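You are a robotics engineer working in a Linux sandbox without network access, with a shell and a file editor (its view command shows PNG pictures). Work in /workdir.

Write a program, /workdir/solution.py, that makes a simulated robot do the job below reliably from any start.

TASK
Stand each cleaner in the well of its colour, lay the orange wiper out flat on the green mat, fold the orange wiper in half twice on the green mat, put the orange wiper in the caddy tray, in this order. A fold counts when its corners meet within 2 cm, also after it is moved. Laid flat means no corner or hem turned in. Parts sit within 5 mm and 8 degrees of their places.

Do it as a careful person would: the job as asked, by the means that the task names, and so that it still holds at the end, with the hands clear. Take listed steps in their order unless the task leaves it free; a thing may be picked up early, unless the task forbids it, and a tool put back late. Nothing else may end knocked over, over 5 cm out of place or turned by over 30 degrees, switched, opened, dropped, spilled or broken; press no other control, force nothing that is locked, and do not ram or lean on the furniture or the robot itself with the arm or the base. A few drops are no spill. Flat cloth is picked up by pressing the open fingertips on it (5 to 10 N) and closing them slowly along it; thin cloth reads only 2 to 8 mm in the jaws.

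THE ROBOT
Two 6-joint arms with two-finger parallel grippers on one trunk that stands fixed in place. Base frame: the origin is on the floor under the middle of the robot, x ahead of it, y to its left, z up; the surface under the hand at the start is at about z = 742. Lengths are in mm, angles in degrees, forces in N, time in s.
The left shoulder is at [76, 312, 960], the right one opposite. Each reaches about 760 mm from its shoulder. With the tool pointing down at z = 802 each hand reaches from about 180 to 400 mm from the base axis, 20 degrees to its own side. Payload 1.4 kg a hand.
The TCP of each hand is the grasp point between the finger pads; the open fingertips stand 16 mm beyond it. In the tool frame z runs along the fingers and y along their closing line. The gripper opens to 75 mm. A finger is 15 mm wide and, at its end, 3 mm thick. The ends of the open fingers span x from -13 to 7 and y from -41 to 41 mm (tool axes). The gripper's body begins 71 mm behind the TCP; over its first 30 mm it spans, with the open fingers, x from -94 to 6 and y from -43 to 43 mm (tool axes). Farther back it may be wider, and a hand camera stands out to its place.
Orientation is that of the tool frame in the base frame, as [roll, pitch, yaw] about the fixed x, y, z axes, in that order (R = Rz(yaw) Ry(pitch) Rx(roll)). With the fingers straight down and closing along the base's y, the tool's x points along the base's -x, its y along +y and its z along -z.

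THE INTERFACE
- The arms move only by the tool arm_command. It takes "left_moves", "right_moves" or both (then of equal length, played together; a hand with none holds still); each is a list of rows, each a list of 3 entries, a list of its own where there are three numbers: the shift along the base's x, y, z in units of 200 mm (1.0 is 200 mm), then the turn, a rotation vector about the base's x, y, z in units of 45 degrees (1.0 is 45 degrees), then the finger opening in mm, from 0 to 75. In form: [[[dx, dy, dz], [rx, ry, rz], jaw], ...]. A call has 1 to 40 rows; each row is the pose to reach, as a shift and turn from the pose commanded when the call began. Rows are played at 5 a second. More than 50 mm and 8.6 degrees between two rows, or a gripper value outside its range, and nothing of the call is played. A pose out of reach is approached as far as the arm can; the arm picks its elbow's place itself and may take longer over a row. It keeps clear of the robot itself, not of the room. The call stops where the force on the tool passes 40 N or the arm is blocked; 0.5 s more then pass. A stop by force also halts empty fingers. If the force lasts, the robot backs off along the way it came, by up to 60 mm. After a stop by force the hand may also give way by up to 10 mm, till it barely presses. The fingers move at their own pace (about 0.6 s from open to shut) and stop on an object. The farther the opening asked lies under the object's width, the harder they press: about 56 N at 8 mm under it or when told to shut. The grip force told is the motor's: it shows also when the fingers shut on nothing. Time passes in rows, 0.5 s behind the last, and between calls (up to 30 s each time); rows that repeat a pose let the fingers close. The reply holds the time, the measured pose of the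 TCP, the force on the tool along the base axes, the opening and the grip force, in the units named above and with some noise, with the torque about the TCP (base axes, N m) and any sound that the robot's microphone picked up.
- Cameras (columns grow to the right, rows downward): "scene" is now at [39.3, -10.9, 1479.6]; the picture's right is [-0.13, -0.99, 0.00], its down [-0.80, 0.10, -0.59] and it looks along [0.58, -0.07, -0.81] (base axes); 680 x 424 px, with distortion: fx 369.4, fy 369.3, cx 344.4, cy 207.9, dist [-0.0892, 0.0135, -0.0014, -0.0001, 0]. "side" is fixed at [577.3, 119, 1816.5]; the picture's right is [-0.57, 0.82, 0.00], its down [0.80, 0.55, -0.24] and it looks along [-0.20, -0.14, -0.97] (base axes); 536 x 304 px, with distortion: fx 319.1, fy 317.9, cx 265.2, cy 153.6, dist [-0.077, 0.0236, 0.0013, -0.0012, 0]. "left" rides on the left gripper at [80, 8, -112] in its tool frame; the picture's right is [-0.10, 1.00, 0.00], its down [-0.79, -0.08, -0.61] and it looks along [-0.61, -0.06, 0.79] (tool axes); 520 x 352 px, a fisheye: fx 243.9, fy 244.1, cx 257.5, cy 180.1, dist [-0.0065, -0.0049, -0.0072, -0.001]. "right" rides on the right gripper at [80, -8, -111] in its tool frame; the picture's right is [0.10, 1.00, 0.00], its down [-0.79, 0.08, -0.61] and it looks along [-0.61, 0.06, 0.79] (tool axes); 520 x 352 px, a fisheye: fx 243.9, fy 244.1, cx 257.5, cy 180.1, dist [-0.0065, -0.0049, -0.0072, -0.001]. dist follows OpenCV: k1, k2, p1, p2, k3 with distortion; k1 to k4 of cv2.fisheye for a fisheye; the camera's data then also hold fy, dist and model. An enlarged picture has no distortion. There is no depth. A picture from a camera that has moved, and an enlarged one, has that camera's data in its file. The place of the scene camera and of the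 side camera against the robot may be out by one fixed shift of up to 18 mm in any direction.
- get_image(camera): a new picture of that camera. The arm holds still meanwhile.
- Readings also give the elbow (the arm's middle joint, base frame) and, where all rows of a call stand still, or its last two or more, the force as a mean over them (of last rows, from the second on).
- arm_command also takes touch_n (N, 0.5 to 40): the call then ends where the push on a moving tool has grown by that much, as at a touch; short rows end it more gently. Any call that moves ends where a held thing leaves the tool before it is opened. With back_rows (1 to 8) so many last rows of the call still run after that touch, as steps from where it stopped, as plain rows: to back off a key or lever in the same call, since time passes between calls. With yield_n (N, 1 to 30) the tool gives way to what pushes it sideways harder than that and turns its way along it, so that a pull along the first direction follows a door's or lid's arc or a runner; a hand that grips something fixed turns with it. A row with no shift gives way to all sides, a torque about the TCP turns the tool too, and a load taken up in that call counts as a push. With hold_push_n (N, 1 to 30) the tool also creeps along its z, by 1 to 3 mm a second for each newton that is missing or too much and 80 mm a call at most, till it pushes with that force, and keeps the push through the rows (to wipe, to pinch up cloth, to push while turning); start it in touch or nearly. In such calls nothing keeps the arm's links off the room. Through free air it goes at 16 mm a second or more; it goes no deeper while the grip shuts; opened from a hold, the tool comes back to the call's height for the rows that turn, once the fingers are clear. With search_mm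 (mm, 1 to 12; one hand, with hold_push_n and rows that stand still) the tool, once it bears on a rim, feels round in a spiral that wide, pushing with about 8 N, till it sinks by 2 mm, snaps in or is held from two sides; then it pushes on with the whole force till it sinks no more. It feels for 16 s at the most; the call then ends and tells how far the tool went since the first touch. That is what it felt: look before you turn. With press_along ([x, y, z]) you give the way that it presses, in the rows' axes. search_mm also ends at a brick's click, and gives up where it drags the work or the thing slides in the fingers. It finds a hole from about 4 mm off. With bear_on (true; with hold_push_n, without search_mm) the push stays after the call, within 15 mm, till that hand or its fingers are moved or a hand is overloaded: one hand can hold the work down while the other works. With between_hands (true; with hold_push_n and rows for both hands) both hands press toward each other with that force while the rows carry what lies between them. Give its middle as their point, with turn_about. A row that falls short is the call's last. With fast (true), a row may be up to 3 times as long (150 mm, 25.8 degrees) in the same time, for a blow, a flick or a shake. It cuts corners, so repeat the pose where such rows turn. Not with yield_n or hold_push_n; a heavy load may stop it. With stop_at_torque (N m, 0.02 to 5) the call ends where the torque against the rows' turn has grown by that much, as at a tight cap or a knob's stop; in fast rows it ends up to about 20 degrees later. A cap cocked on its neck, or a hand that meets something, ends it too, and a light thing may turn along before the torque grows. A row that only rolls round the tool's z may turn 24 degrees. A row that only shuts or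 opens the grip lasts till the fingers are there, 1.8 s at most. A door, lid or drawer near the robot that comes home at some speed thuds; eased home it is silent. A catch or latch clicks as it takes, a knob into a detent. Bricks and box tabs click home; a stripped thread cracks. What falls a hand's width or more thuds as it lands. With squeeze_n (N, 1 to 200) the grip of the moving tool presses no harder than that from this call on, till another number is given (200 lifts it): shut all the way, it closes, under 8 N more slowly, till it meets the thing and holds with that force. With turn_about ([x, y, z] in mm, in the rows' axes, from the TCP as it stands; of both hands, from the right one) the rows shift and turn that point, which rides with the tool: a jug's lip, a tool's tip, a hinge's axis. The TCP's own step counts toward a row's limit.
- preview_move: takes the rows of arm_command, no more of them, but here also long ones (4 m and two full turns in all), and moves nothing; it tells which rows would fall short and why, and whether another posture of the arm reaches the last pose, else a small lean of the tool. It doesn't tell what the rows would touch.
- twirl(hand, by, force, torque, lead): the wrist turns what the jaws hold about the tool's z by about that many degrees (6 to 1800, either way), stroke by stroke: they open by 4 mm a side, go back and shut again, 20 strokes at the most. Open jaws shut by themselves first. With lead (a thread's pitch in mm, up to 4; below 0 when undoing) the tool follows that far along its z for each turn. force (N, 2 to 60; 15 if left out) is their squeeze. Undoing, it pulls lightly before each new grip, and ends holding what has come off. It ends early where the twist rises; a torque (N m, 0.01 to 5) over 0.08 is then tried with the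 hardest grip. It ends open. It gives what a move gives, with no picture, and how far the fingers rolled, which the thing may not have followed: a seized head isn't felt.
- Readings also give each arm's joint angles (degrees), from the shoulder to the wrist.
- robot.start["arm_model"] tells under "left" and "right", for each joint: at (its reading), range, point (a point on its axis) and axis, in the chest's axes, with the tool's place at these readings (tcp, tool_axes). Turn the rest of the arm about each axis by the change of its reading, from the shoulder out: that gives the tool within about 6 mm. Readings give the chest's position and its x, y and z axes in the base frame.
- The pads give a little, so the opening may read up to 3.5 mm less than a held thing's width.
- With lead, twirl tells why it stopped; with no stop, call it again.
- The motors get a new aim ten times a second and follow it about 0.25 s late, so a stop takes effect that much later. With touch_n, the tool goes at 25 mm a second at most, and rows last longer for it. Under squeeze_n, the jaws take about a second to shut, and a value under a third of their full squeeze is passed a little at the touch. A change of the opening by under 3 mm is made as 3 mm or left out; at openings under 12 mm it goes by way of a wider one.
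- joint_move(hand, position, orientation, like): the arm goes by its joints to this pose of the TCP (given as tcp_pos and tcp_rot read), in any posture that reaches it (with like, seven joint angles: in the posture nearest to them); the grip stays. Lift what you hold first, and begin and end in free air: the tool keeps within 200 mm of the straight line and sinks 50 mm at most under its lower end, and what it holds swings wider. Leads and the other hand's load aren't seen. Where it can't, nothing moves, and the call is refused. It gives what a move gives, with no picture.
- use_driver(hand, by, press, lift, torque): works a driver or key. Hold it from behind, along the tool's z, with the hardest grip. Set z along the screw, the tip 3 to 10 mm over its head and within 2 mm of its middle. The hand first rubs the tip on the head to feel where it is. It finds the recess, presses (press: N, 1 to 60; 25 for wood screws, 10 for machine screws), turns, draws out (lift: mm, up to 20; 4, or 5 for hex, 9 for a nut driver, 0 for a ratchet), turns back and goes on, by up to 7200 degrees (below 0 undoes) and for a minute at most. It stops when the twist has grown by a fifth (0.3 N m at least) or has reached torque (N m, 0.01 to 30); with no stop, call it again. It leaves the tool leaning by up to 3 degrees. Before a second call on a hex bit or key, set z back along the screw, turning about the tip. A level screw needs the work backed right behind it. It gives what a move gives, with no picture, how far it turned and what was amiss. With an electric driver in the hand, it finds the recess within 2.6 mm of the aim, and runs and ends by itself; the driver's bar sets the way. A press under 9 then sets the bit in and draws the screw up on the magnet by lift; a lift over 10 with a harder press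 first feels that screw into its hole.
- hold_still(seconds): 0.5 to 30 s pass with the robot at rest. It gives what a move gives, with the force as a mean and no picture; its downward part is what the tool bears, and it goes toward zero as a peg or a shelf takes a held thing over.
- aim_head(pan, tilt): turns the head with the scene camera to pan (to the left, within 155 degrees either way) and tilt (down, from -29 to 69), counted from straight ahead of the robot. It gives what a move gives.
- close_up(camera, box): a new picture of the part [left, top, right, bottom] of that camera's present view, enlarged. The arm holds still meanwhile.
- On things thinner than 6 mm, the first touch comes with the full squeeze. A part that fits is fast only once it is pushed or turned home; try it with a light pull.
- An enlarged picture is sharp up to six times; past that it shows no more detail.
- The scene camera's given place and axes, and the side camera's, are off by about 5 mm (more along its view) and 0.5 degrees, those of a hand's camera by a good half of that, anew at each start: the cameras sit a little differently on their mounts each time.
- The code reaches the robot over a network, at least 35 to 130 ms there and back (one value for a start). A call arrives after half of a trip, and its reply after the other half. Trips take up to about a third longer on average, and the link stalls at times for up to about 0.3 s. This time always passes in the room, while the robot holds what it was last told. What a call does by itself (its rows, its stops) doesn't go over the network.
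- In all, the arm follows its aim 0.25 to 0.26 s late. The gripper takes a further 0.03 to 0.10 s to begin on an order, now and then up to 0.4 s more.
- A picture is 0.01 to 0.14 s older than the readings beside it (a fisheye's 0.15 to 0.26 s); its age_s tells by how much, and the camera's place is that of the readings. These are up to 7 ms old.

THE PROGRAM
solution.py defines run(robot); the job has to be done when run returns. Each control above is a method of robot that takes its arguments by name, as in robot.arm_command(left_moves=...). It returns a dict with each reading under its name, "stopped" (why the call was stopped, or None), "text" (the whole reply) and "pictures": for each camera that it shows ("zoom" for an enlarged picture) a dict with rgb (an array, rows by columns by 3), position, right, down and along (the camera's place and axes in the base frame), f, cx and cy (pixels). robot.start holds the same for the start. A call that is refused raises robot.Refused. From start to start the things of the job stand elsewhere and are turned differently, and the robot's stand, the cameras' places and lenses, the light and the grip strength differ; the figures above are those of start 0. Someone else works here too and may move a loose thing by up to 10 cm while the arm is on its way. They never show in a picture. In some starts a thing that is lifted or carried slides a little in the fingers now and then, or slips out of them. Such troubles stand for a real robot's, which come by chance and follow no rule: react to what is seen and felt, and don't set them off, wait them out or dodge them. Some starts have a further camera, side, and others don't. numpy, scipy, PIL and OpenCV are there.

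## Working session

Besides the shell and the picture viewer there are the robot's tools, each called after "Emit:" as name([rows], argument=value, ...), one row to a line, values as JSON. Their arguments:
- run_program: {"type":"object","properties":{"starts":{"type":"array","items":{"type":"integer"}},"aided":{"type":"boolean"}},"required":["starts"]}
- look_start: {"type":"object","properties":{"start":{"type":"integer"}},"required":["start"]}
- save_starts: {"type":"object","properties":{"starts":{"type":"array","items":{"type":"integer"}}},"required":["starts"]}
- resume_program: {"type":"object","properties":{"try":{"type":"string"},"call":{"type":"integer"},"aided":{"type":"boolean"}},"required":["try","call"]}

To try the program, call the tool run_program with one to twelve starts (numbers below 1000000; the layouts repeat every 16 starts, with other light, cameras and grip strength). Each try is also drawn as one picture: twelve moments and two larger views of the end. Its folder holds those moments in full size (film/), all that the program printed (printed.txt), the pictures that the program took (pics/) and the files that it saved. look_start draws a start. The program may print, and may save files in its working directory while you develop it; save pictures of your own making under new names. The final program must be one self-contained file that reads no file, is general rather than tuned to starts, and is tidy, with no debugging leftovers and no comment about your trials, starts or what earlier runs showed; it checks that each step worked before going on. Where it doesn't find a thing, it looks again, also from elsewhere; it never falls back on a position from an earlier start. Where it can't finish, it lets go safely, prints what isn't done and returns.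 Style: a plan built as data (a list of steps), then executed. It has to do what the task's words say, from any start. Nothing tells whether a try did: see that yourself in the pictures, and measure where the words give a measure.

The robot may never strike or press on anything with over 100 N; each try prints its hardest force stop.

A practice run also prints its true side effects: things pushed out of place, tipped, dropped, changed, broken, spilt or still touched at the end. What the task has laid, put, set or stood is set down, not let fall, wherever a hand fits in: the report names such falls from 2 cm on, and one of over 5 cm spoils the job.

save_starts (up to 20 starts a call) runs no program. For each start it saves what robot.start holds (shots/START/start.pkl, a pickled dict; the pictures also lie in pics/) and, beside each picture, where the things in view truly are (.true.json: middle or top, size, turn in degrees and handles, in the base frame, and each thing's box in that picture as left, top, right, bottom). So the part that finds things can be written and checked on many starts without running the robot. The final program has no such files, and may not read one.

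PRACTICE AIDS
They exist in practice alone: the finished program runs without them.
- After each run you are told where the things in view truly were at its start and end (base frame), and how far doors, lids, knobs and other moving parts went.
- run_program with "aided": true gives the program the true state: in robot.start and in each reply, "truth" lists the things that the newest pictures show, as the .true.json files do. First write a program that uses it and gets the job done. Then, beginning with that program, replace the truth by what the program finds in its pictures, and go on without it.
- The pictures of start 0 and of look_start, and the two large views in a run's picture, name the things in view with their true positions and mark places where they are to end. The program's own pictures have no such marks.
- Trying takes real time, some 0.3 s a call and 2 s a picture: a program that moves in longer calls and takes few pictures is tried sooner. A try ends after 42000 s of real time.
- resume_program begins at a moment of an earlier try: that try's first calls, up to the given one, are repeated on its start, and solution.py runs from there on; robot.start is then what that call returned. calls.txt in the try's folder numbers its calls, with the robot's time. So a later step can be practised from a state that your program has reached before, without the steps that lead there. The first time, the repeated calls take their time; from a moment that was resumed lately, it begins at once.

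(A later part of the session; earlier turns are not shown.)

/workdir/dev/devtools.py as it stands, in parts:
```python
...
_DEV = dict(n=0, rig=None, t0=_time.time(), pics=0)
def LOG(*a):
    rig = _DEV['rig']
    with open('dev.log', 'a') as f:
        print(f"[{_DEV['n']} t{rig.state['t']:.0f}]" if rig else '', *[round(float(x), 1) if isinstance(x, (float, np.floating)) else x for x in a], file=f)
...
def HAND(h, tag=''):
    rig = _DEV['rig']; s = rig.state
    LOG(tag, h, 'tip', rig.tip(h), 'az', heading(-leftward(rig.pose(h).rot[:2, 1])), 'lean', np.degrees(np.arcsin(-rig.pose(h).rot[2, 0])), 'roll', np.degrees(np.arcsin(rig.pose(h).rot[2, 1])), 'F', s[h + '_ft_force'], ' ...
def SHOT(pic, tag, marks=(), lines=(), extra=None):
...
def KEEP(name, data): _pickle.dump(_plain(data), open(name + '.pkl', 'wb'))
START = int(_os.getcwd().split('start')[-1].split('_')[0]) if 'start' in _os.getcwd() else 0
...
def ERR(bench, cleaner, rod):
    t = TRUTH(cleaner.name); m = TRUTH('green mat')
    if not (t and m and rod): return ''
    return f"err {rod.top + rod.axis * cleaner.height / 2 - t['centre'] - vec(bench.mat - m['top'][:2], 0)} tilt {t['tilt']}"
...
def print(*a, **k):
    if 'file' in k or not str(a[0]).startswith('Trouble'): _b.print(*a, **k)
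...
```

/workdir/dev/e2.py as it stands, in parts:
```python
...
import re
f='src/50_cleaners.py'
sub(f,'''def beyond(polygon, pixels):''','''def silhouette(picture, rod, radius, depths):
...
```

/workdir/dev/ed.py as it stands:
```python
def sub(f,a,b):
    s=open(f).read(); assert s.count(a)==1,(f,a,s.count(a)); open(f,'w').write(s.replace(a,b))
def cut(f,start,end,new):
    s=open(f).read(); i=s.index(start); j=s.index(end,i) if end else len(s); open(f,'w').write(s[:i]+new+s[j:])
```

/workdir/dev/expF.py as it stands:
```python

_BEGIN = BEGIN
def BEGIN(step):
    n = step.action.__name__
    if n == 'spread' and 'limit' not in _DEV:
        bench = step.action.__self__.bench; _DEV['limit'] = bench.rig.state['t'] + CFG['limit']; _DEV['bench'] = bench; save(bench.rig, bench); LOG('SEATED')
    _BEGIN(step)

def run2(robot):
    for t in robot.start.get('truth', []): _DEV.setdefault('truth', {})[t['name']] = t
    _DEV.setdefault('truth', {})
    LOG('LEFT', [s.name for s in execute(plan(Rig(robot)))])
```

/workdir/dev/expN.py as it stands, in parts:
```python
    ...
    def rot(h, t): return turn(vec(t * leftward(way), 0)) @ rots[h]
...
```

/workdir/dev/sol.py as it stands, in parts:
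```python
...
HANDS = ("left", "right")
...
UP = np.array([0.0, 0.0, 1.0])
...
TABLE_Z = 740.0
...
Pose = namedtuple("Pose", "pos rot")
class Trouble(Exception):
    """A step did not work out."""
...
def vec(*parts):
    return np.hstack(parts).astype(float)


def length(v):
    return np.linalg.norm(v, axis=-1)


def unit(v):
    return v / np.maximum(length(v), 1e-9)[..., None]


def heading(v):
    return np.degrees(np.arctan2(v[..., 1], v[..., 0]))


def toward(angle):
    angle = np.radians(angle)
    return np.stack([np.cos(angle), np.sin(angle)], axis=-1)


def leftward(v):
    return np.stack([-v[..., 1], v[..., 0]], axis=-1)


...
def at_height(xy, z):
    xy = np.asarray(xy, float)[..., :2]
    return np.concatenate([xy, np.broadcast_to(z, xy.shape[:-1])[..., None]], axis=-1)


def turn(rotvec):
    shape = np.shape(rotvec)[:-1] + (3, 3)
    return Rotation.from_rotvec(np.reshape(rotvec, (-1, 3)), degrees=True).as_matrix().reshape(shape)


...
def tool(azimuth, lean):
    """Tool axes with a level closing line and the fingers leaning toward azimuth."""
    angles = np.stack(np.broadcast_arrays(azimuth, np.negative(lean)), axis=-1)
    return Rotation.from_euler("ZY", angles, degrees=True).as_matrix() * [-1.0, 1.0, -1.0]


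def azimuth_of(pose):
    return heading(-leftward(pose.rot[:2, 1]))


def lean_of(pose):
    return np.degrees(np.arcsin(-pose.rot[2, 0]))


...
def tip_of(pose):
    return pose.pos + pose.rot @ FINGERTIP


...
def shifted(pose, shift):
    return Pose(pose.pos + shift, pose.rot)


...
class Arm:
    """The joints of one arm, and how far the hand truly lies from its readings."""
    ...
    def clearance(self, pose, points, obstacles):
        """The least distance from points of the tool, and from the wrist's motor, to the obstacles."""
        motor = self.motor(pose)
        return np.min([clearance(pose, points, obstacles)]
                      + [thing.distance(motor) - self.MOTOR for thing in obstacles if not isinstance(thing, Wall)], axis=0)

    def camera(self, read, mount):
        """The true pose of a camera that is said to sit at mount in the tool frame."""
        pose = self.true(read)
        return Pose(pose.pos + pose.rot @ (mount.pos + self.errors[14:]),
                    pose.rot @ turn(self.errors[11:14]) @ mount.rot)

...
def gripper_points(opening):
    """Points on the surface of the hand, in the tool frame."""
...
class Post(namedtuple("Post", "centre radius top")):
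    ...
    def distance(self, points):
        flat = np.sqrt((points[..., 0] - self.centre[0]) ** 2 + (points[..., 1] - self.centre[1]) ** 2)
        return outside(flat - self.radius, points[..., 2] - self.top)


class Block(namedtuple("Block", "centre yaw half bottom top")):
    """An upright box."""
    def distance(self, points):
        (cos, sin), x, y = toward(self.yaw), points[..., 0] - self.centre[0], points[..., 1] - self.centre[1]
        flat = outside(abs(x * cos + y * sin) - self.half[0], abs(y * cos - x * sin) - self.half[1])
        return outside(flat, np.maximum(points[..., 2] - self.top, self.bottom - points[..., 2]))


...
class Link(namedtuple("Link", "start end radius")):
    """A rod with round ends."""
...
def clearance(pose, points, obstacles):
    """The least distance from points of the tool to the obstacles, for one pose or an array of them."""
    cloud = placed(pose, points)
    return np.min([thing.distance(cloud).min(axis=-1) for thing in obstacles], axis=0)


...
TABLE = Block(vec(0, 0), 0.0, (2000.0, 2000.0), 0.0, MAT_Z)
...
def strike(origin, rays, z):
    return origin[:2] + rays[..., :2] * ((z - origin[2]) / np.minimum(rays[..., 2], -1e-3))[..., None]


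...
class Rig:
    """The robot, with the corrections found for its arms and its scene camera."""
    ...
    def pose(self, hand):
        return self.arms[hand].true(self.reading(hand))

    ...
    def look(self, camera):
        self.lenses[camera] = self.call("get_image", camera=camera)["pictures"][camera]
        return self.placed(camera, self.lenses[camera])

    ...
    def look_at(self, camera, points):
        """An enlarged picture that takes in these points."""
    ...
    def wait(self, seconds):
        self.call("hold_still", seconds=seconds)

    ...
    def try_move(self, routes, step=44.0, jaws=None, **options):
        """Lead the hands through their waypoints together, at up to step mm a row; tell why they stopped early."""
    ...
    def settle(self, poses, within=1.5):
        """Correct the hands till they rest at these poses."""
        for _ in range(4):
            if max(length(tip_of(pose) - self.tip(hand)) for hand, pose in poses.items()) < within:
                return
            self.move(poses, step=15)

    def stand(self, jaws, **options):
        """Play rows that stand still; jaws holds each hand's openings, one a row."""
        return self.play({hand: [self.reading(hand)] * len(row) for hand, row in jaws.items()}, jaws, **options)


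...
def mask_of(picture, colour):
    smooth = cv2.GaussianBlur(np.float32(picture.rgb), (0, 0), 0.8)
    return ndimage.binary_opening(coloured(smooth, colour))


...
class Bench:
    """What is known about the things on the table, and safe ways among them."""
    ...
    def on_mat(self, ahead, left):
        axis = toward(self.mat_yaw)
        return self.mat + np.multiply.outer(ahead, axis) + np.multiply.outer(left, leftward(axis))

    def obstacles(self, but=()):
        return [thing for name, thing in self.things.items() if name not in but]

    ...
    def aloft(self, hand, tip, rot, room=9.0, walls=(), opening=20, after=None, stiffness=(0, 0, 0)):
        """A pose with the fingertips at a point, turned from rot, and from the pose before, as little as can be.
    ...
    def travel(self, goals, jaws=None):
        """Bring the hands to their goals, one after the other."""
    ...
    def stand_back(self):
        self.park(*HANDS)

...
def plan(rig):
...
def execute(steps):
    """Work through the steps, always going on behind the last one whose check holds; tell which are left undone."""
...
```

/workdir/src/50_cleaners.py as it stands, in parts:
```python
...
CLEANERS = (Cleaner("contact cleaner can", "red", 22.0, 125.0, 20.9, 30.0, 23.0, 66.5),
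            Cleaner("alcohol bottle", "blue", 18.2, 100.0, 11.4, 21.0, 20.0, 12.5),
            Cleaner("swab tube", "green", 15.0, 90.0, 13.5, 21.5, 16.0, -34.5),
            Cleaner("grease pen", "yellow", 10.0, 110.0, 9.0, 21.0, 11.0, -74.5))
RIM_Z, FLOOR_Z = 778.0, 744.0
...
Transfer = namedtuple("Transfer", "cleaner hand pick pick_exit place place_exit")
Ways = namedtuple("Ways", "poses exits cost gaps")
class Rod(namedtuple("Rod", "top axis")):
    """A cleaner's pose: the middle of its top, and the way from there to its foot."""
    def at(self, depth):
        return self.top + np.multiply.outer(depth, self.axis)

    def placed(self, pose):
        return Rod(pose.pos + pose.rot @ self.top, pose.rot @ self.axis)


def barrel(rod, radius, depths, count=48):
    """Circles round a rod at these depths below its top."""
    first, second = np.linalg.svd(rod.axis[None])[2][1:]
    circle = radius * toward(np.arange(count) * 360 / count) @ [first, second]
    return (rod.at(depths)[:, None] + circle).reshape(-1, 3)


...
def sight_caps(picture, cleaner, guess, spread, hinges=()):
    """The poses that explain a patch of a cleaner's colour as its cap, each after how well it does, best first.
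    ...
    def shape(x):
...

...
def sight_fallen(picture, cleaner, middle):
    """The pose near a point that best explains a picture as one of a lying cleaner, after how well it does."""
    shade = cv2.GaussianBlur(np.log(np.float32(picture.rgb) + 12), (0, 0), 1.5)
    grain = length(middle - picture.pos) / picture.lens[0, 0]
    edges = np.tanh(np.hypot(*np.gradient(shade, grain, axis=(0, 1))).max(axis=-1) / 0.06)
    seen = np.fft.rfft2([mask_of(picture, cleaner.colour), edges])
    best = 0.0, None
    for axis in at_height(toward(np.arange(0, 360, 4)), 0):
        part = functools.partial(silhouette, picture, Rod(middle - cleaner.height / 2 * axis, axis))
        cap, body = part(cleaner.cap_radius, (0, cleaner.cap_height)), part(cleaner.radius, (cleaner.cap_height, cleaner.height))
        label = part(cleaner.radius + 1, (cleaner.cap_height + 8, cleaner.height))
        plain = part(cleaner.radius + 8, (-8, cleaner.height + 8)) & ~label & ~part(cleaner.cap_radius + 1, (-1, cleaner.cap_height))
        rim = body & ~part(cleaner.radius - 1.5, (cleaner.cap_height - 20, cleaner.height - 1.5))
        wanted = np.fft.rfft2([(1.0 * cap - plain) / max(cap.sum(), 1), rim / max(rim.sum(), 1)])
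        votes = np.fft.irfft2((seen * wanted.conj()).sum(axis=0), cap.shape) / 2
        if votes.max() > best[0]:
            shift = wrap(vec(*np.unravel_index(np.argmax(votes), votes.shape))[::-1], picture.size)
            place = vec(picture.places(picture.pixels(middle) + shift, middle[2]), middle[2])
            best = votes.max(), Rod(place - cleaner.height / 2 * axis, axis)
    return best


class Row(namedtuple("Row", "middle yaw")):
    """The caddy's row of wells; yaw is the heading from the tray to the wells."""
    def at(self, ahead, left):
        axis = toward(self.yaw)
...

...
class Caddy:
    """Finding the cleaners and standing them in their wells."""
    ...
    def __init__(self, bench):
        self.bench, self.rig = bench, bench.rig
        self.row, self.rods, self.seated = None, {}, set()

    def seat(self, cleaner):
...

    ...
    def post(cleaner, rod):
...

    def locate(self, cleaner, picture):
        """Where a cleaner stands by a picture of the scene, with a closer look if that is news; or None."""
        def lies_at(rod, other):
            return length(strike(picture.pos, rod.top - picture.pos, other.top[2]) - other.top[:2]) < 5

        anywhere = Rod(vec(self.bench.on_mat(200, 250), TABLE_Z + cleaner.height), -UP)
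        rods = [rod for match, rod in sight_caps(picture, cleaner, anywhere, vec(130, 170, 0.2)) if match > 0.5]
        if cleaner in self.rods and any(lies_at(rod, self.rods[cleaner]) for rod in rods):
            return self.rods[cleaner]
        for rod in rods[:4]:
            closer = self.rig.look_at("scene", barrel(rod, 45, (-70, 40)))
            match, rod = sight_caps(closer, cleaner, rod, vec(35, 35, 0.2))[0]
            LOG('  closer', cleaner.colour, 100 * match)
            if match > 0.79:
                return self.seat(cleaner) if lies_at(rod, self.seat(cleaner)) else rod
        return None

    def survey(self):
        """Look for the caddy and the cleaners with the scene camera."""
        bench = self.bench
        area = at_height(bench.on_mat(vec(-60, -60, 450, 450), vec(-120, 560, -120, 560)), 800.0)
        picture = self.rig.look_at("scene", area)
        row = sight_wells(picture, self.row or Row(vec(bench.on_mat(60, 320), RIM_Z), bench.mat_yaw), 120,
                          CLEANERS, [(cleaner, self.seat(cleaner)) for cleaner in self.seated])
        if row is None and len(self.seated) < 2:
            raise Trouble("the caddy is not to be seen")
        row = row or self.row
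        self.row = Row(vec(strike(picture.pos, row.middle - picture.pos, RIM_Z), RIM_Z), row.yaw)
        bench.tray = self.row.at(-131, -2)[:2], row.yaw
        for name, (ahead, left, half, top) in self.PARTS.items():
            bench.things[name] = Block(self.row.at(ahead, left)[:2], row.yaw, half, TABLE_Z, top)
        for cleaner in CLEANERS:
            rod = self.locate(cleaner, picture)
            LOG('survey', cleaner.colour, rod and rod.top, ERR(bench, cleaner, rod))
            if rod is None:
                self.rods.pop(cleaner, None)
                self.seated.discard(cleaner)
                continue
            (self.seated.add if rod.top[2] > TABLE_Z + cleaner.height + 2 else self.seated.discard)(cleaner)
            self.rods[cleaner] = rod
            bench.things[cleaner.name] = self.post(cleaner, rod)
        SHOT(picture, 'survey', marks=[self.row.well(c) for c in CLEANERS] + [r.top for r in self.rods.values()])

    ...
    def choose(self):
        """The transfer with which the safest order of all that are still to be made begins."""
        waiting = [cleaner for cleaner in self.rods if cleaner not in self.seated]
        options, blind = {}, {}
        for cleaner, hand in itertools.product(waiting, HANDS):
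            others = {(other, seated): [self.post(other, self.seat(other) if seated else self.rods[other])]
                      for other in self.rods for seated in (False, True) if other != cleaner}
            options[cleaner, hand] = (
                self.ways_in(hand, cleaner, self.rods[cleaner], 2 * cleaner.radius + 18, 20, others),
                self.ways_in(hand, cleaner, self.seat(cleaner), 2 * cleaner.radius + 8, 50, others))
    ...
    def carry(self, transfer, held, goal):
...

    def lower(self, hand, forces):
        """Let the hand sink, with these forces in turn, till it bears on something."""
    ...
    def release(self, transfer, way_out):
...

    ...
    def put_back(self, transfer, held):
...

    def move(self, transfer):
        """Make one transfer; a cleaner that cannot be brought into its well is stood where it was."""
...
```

View /workdir/v/m.png

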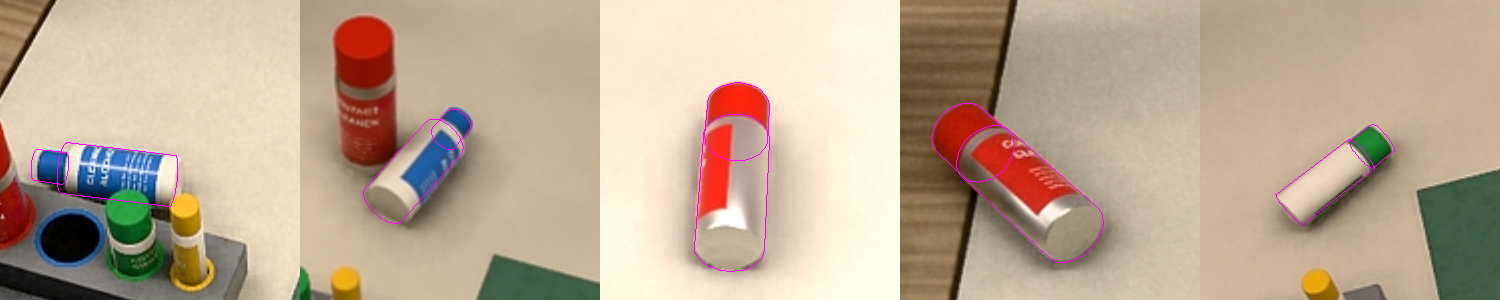

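```bash
cd /workdir && cat > dev/e3.py <<'EOF'
from ed import *
import re
f='src/50_cleaners.py'
# mark the dev lines
for g in ('src/40_bench.py',f):
    L=open(g).read().split('\n')
    L=[l+'  #dev' if re.match(r'\s*(LOG|SHOT|HAND|KEEP)\(|\s*(if seen|else): LOG',l) and not l.endswith('#dev') else l for l in L]
    open(g,'w').write('\n'.join(L))
sub(f,'''        label = part(cleaner.radius + 1,''','''        cap &= ~body | ((picture.pos - middle) @ axis < 0)
        label = part(cleaner.radius + 1,''')
sub(f,'''        self.row, self.rods, self.seated = None, {}, set()
''','''        self.row, self.seated, self.doubted = None, set(), set()
        self.rods, self.fallen = {}, {}  # the poses of the upright cleaners, and of those that lie
''')
cut(f,'''    def locate(self, cleaner, picture):''','''    def survey(self):''','''    def find_upright(self, cleaner, camera, picture):
        """Where a cleaner stands by a camera's picture, with a closer look if that is news; or None."""
        def raised(rod, z):
            return Rod(vec(strike(picture.pos, rod.top - picture.pos, z), z), -UP)

        def matches(rod, other):
            return length(raised(rod, other.top[2]).top - other.top) < 5

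        anywhere = Rod(vec(self.bench.on_mat(170, 250), TABLE_Z + cleaner.height), -UP)
        rods = [rod for match, rod in sight_caps(picture, cleaner, anywhere, vec(130, 170, 0.2)) if match > 0.5]
        if cleaner in self.rods and any(matches(rod, self.rods[cleaner]) for rod in rods):
            return self.rods[cleaner]
        for rod in rods[:4]:
            closer = self.rig.look_at(camera, barrel(rod, 45, (-70, 40)))
            match, rod = sight_caps(closer, cleaner, rod, vec(35, 35, 0.2))[0]
            LOG('  closer', cleaner.colour, 100 * match)  #dev
            if match > 0.79:
                if matches(rod, self.seat(cleaner)):
                    return self.seat(cleaner)
                on_caddy = self.bench.things["wells"].distance(rod.at(cleaner.height - 10)) < cleaner.radius - 6
                return raised(rod, RIM_Z + cleaner.height) if on_caddy else rod
        return None

    def find_fallen(self, cleaner, camera, picture):
        """Where a cleaner lies, by closer looks at the patches of its colour in a camera's picture; or None."""
        labels, count = ndimage.label(mask_of(picture, cleaner.colour))
        patches = [picture.places(np.argwhere(labels == label)[:, ::-1], TABLE_Z + cleaner.radius) for label in 1 + np.arange(count)]
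        places = [patch.mean(axis=0) for patch in patches if 3 < patch.std(axis=0).min() and length(patch.std(axis=0)) < 40]
        found = [(0.0, None)]
        for place in sorted(places, key=lambda place: length(place - self.row.at(100, 0)[:2]))[:5]:
            ground = FLOOR_Z if abs(place - self.bench.tray[0]).max() < 96 else TABLE_Z
            closer = self.rig.look_at(camera, barrel(Rod(vec(place, ground), UP), cleaner.height + 15, (0, 30)))
            found.append(sight_fallen(closer, cleaner, vec(place, ground + cleaner.radius)))
            LOG('  fallen?', cleaner.colour, place, 100 * found[-1][0], heading(found[-1][1].axis), ERR(self.bench, cleaner, found[-1][1])); SHOT(closer, 'fallen', lines=[barrel(found[-1][1], cleaner.radius, (d,)) for d in (0, cleaner.cap_height, cleaner.height)], extra=dict(colour=cleaner.colour, middle=vec(place, ground + cleaner.radius)))  #dev
        match, rod = max(found, key=lambda item: item[0])
        return rod if match > 0.62 else None

    def locate(self, cleaner, camera, picture):
        """Take note of where a cleaner is; tell whether it was seen."""
        upright = self.find_upright(cleaner, camera, picture)
        fallen = None if upright else self.find_fallen(cleaner, camera, picture)
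        LOG('survey', cleaner.colour, upright and upright.top, fallen, ERR(self.bench, cleaner, upright or fallen))  #dev
        self.rods.pop(cleaner, None)
        self.fallen.pop(cleaner, None)
        self.seated.discard(cleaner)
        if upright:
            self.rods[cleaner], self.bench.things[cleaner.name] = upright, self.post(cleaner, upright)
            if upright.top[2] == self.seat(cleaner).top[2]:
                self.seated.add(cleaner)
        if fallen:
            self.fallen[cleaner] = fallen
            self.bench.things[cleaner.name] = Link(fallen.at(8), fallen.at(cleaner.height - 8), cleaner.radius)
        return bool(upright or fallen)

    def search(self, cleaner):
        """Look for a cleaner from above, with the left hand's camera."""
        for ahead, left, azimuth in ((80, 60, -70), (80, -60, 60), (100, 0, 0), (-110, 40, -60)):
            self.bench.travel({"left": self.bench.aloft("left", at_height(self.row.at(ahead, left), 940), tool(azimuth, -10))},
                              {"left": 75})
            self.rig.wait(0.5)
            if self.locate(cleaner, "left", self.rig.look("left")):
                return
        raise Trouble(f"the {cleaner.name} is not to be seen")

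''')
cut(f,'''            rod = self.locate(cleaner, picture)''','''        SHOT(picture, 'survey\'''','''            self.locate(cleaner, "scene", picture)
''')
sub(f,'self.bench.obstacles([other.name for other in CLEANERS])','self.bench.obstacles([other.name for other in self.rods])')
sub(f,'''"""The transfer with which the safest order of all that are still to be made begins."""''','''"""The transfer with which the safest order of all that are still to be made begins, after its cost."""''')
cut(f,'''        if order[0][0] >= 1000:''','''        known = self.rods[cleaner]''','''        return order[0]

    def any_ways_in(self, hand, cleaner, rod):
        """For each slope to a cleaner's length and each depth, the best way to grip it, however it lies."""
        arm, aside = self.rig.arms[hand], 9 + 0.35 * cleaner.radius
        slope, depth, spin, aside = np.meshgrid(np.arange(-132, 133, 6.0), cleaner.cap_height + vec(5, 14, 36, 60),
                                                np.arange(0, 360, 10.0), (0, -aside, aside), indexing="ij")
        tipped = turn(vec(-np.degrees(np.arccos(-rod.axis[2])) * leftward(rod.axis), 0))
        rots = tipped @ tool(spin.ravel(), slope.ravel()).reshape(*slope.shape, 3, 3)
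        poses = Pose(rod.at(depth) + aside[..., None] * rots[..., 1] - max(19 - cleaner.radius, 0) * rots[..., 2], rots)
        exits = -45 * rots[..., 2] + 40 * UP
        room = np.minimum(arm.room(poses), arm.room(shifted(poses, exits)))
        fit = (room > 4) & (rots[..., 2, 2] < -0.3) & (abs(rots[..., 2, 1]) < 0.36)
        gap, body = np.full(room.shape, -np.inf), gripper_points(2 * cleaner.radius + 18)
        ways = Pose(poses.pos[fit] + np.multiply.outer((0, 0.4, 1), exits[fit]), rots[fit])
        if fit.any():
            gap[fit] = np.min([arm.clearance(ways, body, self.bench.obstacles([cleaner.name])),
                               clearance(ways, body[body[:, 2] < -35], [TABLE]), 5 * (clearance(ways, body, [TABLE]) + 5)], axis=(0, 1))
        cost = (2 * np.maximum(12 - room, 0) + 0.25 * np.maximum(18 - gap, 0) ** 2 + 1000 * (gap < -3)
                + abs(aside) + 30 * abs(rots[..., 2, 1]) + 20 * (1 + rots[..., 2, 2]))
        best = *np.indices(cost.shape[:2]), *np.unravel_index(cost.reshape(*cost.shape[:2], -1).argmin(axis=2), cost.shape[2:])
        return Ways(Pose(poses.pos[best], rots[best]), exits[best], cost[best], gap[best])

    def choose_rescue(self, cleaner):
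        """The transfer that stands a lying cleaner in the tray, or lays it there so that the next one can; after its cost."""
        rod, found = self.fallen[cleaner], []
        for hand in HANDS:
            taken = self.any_ways_in(hand, cleaner, rod)
            stood = [self.any_ways_in(hand, cleaner, Rod(at_height(self.row.at(-125, left), FLOOR_Z + cleaner.height), -UP))
                     for left in (-30, 30)]
            middle = at_height(self.bench.tray[0], FLOOR_Z + cleaner.radius)
            laid = [self.any_ways_in(hand, cleaner, Rod(middle - cleaner.height / 2 * axis, axis))
                    for axis in at_height(toward(np.arange(0, 360, 45)), 0)]
            goals = [(ways, 0) for ways in stood] + [(ways, 60 + min((ways.cost + end.cost).min() for end in stood)) for ways in laid]
            for ways, more in goals:
                cost = taken.cost + ways.cost + more
                k = np.unravel_index(np.argmin(cost), cost.shape)
                found.append((cost[k], Transfer(cleaner, hand, *(part for (pos, rot), exits, _, _ in (taken, ways)
                                                                 for part in (Pose(pos[k], rot[k]), exits[k])))))
                if np.isfinite(cost[k]): LOG('   rescue', hand, round(cost[k]), round(more), 'slope', 6 * k[0] - 132, k[1], 'gaps', taken.gaps[k], ways.gaps[k], [(round(azimuth_of(p)), round(lean_of(p))) for p in found[-1][1][2::2]])  #dev
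        return min(found, key=lambda item: item[0])

    def pick(self, transfer):
        """Take an upright cleaner off the table, after a look with the hand's camera."""
        rig, cleaner, hand = self.rig, transfer.cleaner, transfer.hand
        self.bench.travel({hand: shifted(transfer.pick, transfer.pick_exit)}, {hand: 2 * cleaner.radius + 18})
        rig.wait(0.5)
        picture = rig.look(hand)
        SHOT(picture, 'before', marks=[r.top for r in self.rods.values()])  #dev
        for other in set(self.rods) - self.seated - self.doubted:
            known = self.rods[other]
            sightings = [(match, length(unit(rod.top - picture.pos) - unit(known.top - picture.pos)) > 0.07)
                         for match, rod in sight_caps(picture, other, known, vec(40, 40, 3)) if match]
            if sightings and sightings[0][0] > 0.87 and all(elsewhere for _, elsewhere in sightings):
                self.doubted.add(other)
                raise Trouble(f"the {other.name} seems to have been moved")
''')
sub(f,'''        grip = shifted(transfer.pick, shift)
        rig.move(''','''        self.doubted.clear()
        return self.grip(transfer._replace(pick=shifted(transfer.pick, shift)), rod)

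    def grip(self, transfer, rod):
        """Go in and shut the fingers on a cleaner; tell its pose in the tool frame."""
        rig, (cleaner, hand, grip, *_) = self.rig, transfer
        rig.move(''')
sub(f,'''    def release(self, transfer, way_out):
        self.rig.stand({transfer.hand: [2 * transfer.cleaner.radius + 8] * 2})''','''    def release(self, transfer, way_out, play):
        self.rig.stand({transfer.hand: [2 * transfer.cleaner.radius + more for more in (8, play)]})''')
sub(f,'self.release(transfer, transfer.place_exit)','self.release(transfer, transfer.place_exit, 8)')
cut(f,'''    def put_back(self''','''    def move(self''','''    def set_down(self, transfer, held, place, way_out):
        self.carry(transfer, held, shifted(place, 12 * UP))
        self.rig.settle({transfer.hand: shifted(place, 8 * UP)})
        self.lower(transfer.hand, (3, 3, 3, 3))
        HAND(transfer.hand, f'  set down {tip_of(place)}')  #dev
        self.release(transfer, way_out, 20)

''')
sub(f,'self.put_back(transfer, held)','self.set_down(transfer, held, transfer.pick, transfer.pick_exit)')
cut(f,'''    def fill(self):''','''    def is_full''','''    def rescue(self, transfer):
        cleaner, hand = transfer.cleaner, transfer.hand
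        self.bench.travel({hand: shifted(transfer.pick, transfer.pick_exit)}, {hand: 2 * cleaner.radius + 18})
        held = self.grip(transfer, self.fallen[cleaner])
        SHOT(self.rig.look('scene'), 'rescue')  #dev
        self.set_down(transfer, held, transfer.place, transfer.place_exit)
        rod = held.placed(transfer.place)
        self.bench.things[cleaner.name] = Link(rod.top, rod.at(cleaner.height), cleaner.radius)
        SHOT(self.rig.look('scene'), 'rescue')  #dev

    def fill(self):
        """Stand in its well each cleaner that is elsewhere."""
        for _ in CLEANERS:
            self.survey()
            if len(self.seated) == len(CLEANERS):
                return
            if self.seated == {*self.rods, *self.fallen}:
                self.search(next(cleaner for cleaner in CLEANERS if cleaner not in self.seated))
            choices = [self.choose_rescue(cleaner) for cleaner in self.fallen]
            if self.seated != set(self.rods):
                choices.append(self.choose())
            cost, transfer = min(choices, key=lambda item: item[0], default=(np.inf, None))
            if cost >= 1000:
                raise Trouble("no hand has room to move a cleaner")
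            (self.rescue if transfer.cleaner in self.fallen else self.move)(transfer)
            self.bench.stand_back()

''')
EOF
PYTHONPATH=dev python dev/e3.py && ./build.sh dev/devtools.py dev/setup.py dev/expF.py && cat build.sh && cd dev && cat > t3.py <<'EOF'
import sol,time,sys
from sol import *
lines=[]
sol.LOG=lambda *a: lines.append(a)
class R: arms={h:Arm(h) for h in HANDS}
def scene(mat):
    b=Bench(R); b.mat=vec(mat); c=Caddy(b); c.row=Row(vec(b.on_mat(64,327),RIM_Z),0.0); b.tray=c.row.at(-131,-2)[:2],0
    for name,(a,l,half,top) in b.NEIGHBOURS.items(): b.things[name]=Block(b.on_mat(a,l),0,half,TABLE_Z,top)
    for name,(a,l,half,top) in c.PARTS.items(): b.things[name]=Block(c.row.at(a,l)[:2],0,half,TABLE_Z,top)
    for k in CLEANERS: b.things[k.name]=c.post(k,c.seat(k))
    return b,c
rng=np.random.default_rng(int(sys.argv[1]))
for i in range(int(sys.argv[2])):
    mat=(rng.choice([360,410]),rng.choice([-245,-195,-145,-95,-45])); b,c=scene(mat); k=CLEANERS[i%4]
    hd=rng.uniform(-180,180) if i>3 else 90*(-1)**i; ax=vec(toward(hd),0); ahead=rng.uniform(100,220) if i>3 else 33+k.radius
    mid=at_height(c.row.at(ahead,rng.uniform(-110,110)),TABLE_Z+k.radius); c.fallen={k:Rod(mid-k.height/2*ax,ax)}
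    lines.clear(); t=time.time(); cost,tr=c.choose_rescue(k)
    l=min(lines,key=lambda a:a[2],default=())
    print(k.colour,mid[:2].round(),round(hd),'|',*[round(x) if isinstance(x,float) else x for x in l[1:]],f'{time.time()-t:.0f}s')
EOF
python t3.py 0 14
```

```text
#!/bin/bash
# ./build.sh [extra files appended]  -> solution.py ; also dev/sol.py (sources only, importable)
cd /workdir; cat src/*.py > dev/sol.py; cat src/*.py "$@" > solution.py; python3 -c "import ast;ast.parse(open('solution.py').read())"
red [529. 181.] 90 | left 180 72 slope 96 1 gaps -1 49 [(-90, 6), (90, 6)] 12s
blue [475. -24.] -90 | left 86 72 slope -66 3 gaps 12 47 [(-90, 24), (-90, 24)] 17s
green [472. 373.] 90 | left 142 93 slope -84 3 gaps 5 34 [(90, 6), (-90, 6)] 13s
yellow [517. 282.] -90 | left 1214 72 slope 78 0 gaps -5 22 [(90, -12), (90, -12)] 13s
red [672.  73.] 157 | left 124 90 slope 132 2 gaps 9 33 [(-23, 42), (-90, 42)] 13s
blue [612. 211.] -168 | left 89 86 slope 108 2 gaps 22 48 [(12, 18), (90, 18)] 11s
green [560. 265.] 15 | left 75 0 slope -60 0 gaps 7 12 [(15, 30), (90, -60)] 11s
yellow [604. 114.] -135 | left 77 72 slope -102 3 gaps 18 22 [(-135, -12), (-90, -12)] 17s
red [644. 338.] -42 | left 191 72 slope -84 0 gaps -2 51 [(-42, 6), (-90, 6)] 12s
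blue [607. 208.] 54 | left 14 0 slope -48 0 gaps 19 25 [(54, 42), (90, -48)] 13s
green [637.  40.] 80 | right 69 0 slope -42 0 gaps 7 19 [(80, 44), (170, -42)] 16s
yellow [636. 151.] 140 | left 111 108 slope 114 3 gaps 23 43 [(-40, 24), (-90, 24)] 14s
red [645. 146.] -64 | left 15 0 slope -48 2 gaps 25 20 [(-64, 42), (90, -48)] 13s
blue [601. 159.] 140 | left 107 98 slope 114 3 gaps 14 47 [(-40, 24), (-90, 24)] 15s
```

```bash
cd /workdir && sed -i 's/1000 \* (gap < -3)/1000 * (gap < -6)/' src/50_cleaners.py && cat > dev/expR.py <<'EOF'

_insert = Caddy.insert
_rng = np.random.default_rng(START)
_drop = {CLEANERS[START % 4], CLEANERS[(START + 1 + START // 4 % 3) % 4]}
def _dropping(self, transfer, held):
    if transfer.cleaner in _drop:
        _drop.discard(transfer.cleaner); rig, hand = self.rig, transfer.hand; p = rig.pose(hand)
        rig.move({hand: shifted(p, 20 * UP)}, 10)
        rig.try_move({hand: Pose(p.pos + 25 * UP, turn(vec(24 * toward(_rng.uniform(0, 360)), 0)) @ p.rot)})
        rig.stand({hand: [75, 75]}); rig.wait(1.5)
        raise Trouble('dropped on purpose')
    _insert(self, transfer, held)
Caddy.insert = _dropping

def run2(robot):
    for t in robot.start.get('truth', []): _DEV.setdefault('truth', {})[t['name']] = t
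    _DEV.setdefault('truth', {})
    LOG('LEFT', [s.name for s in execute(plan(Rig(robot))[:4])])
EOF
./build.sh dev/devtools.py dev/setup.py dev/expR.py; python -m pyflakes dev/sol.py 2>/dev/null | grep -v "undefined name '[A-Z_]*'" | head
```

```text
(no output)
```

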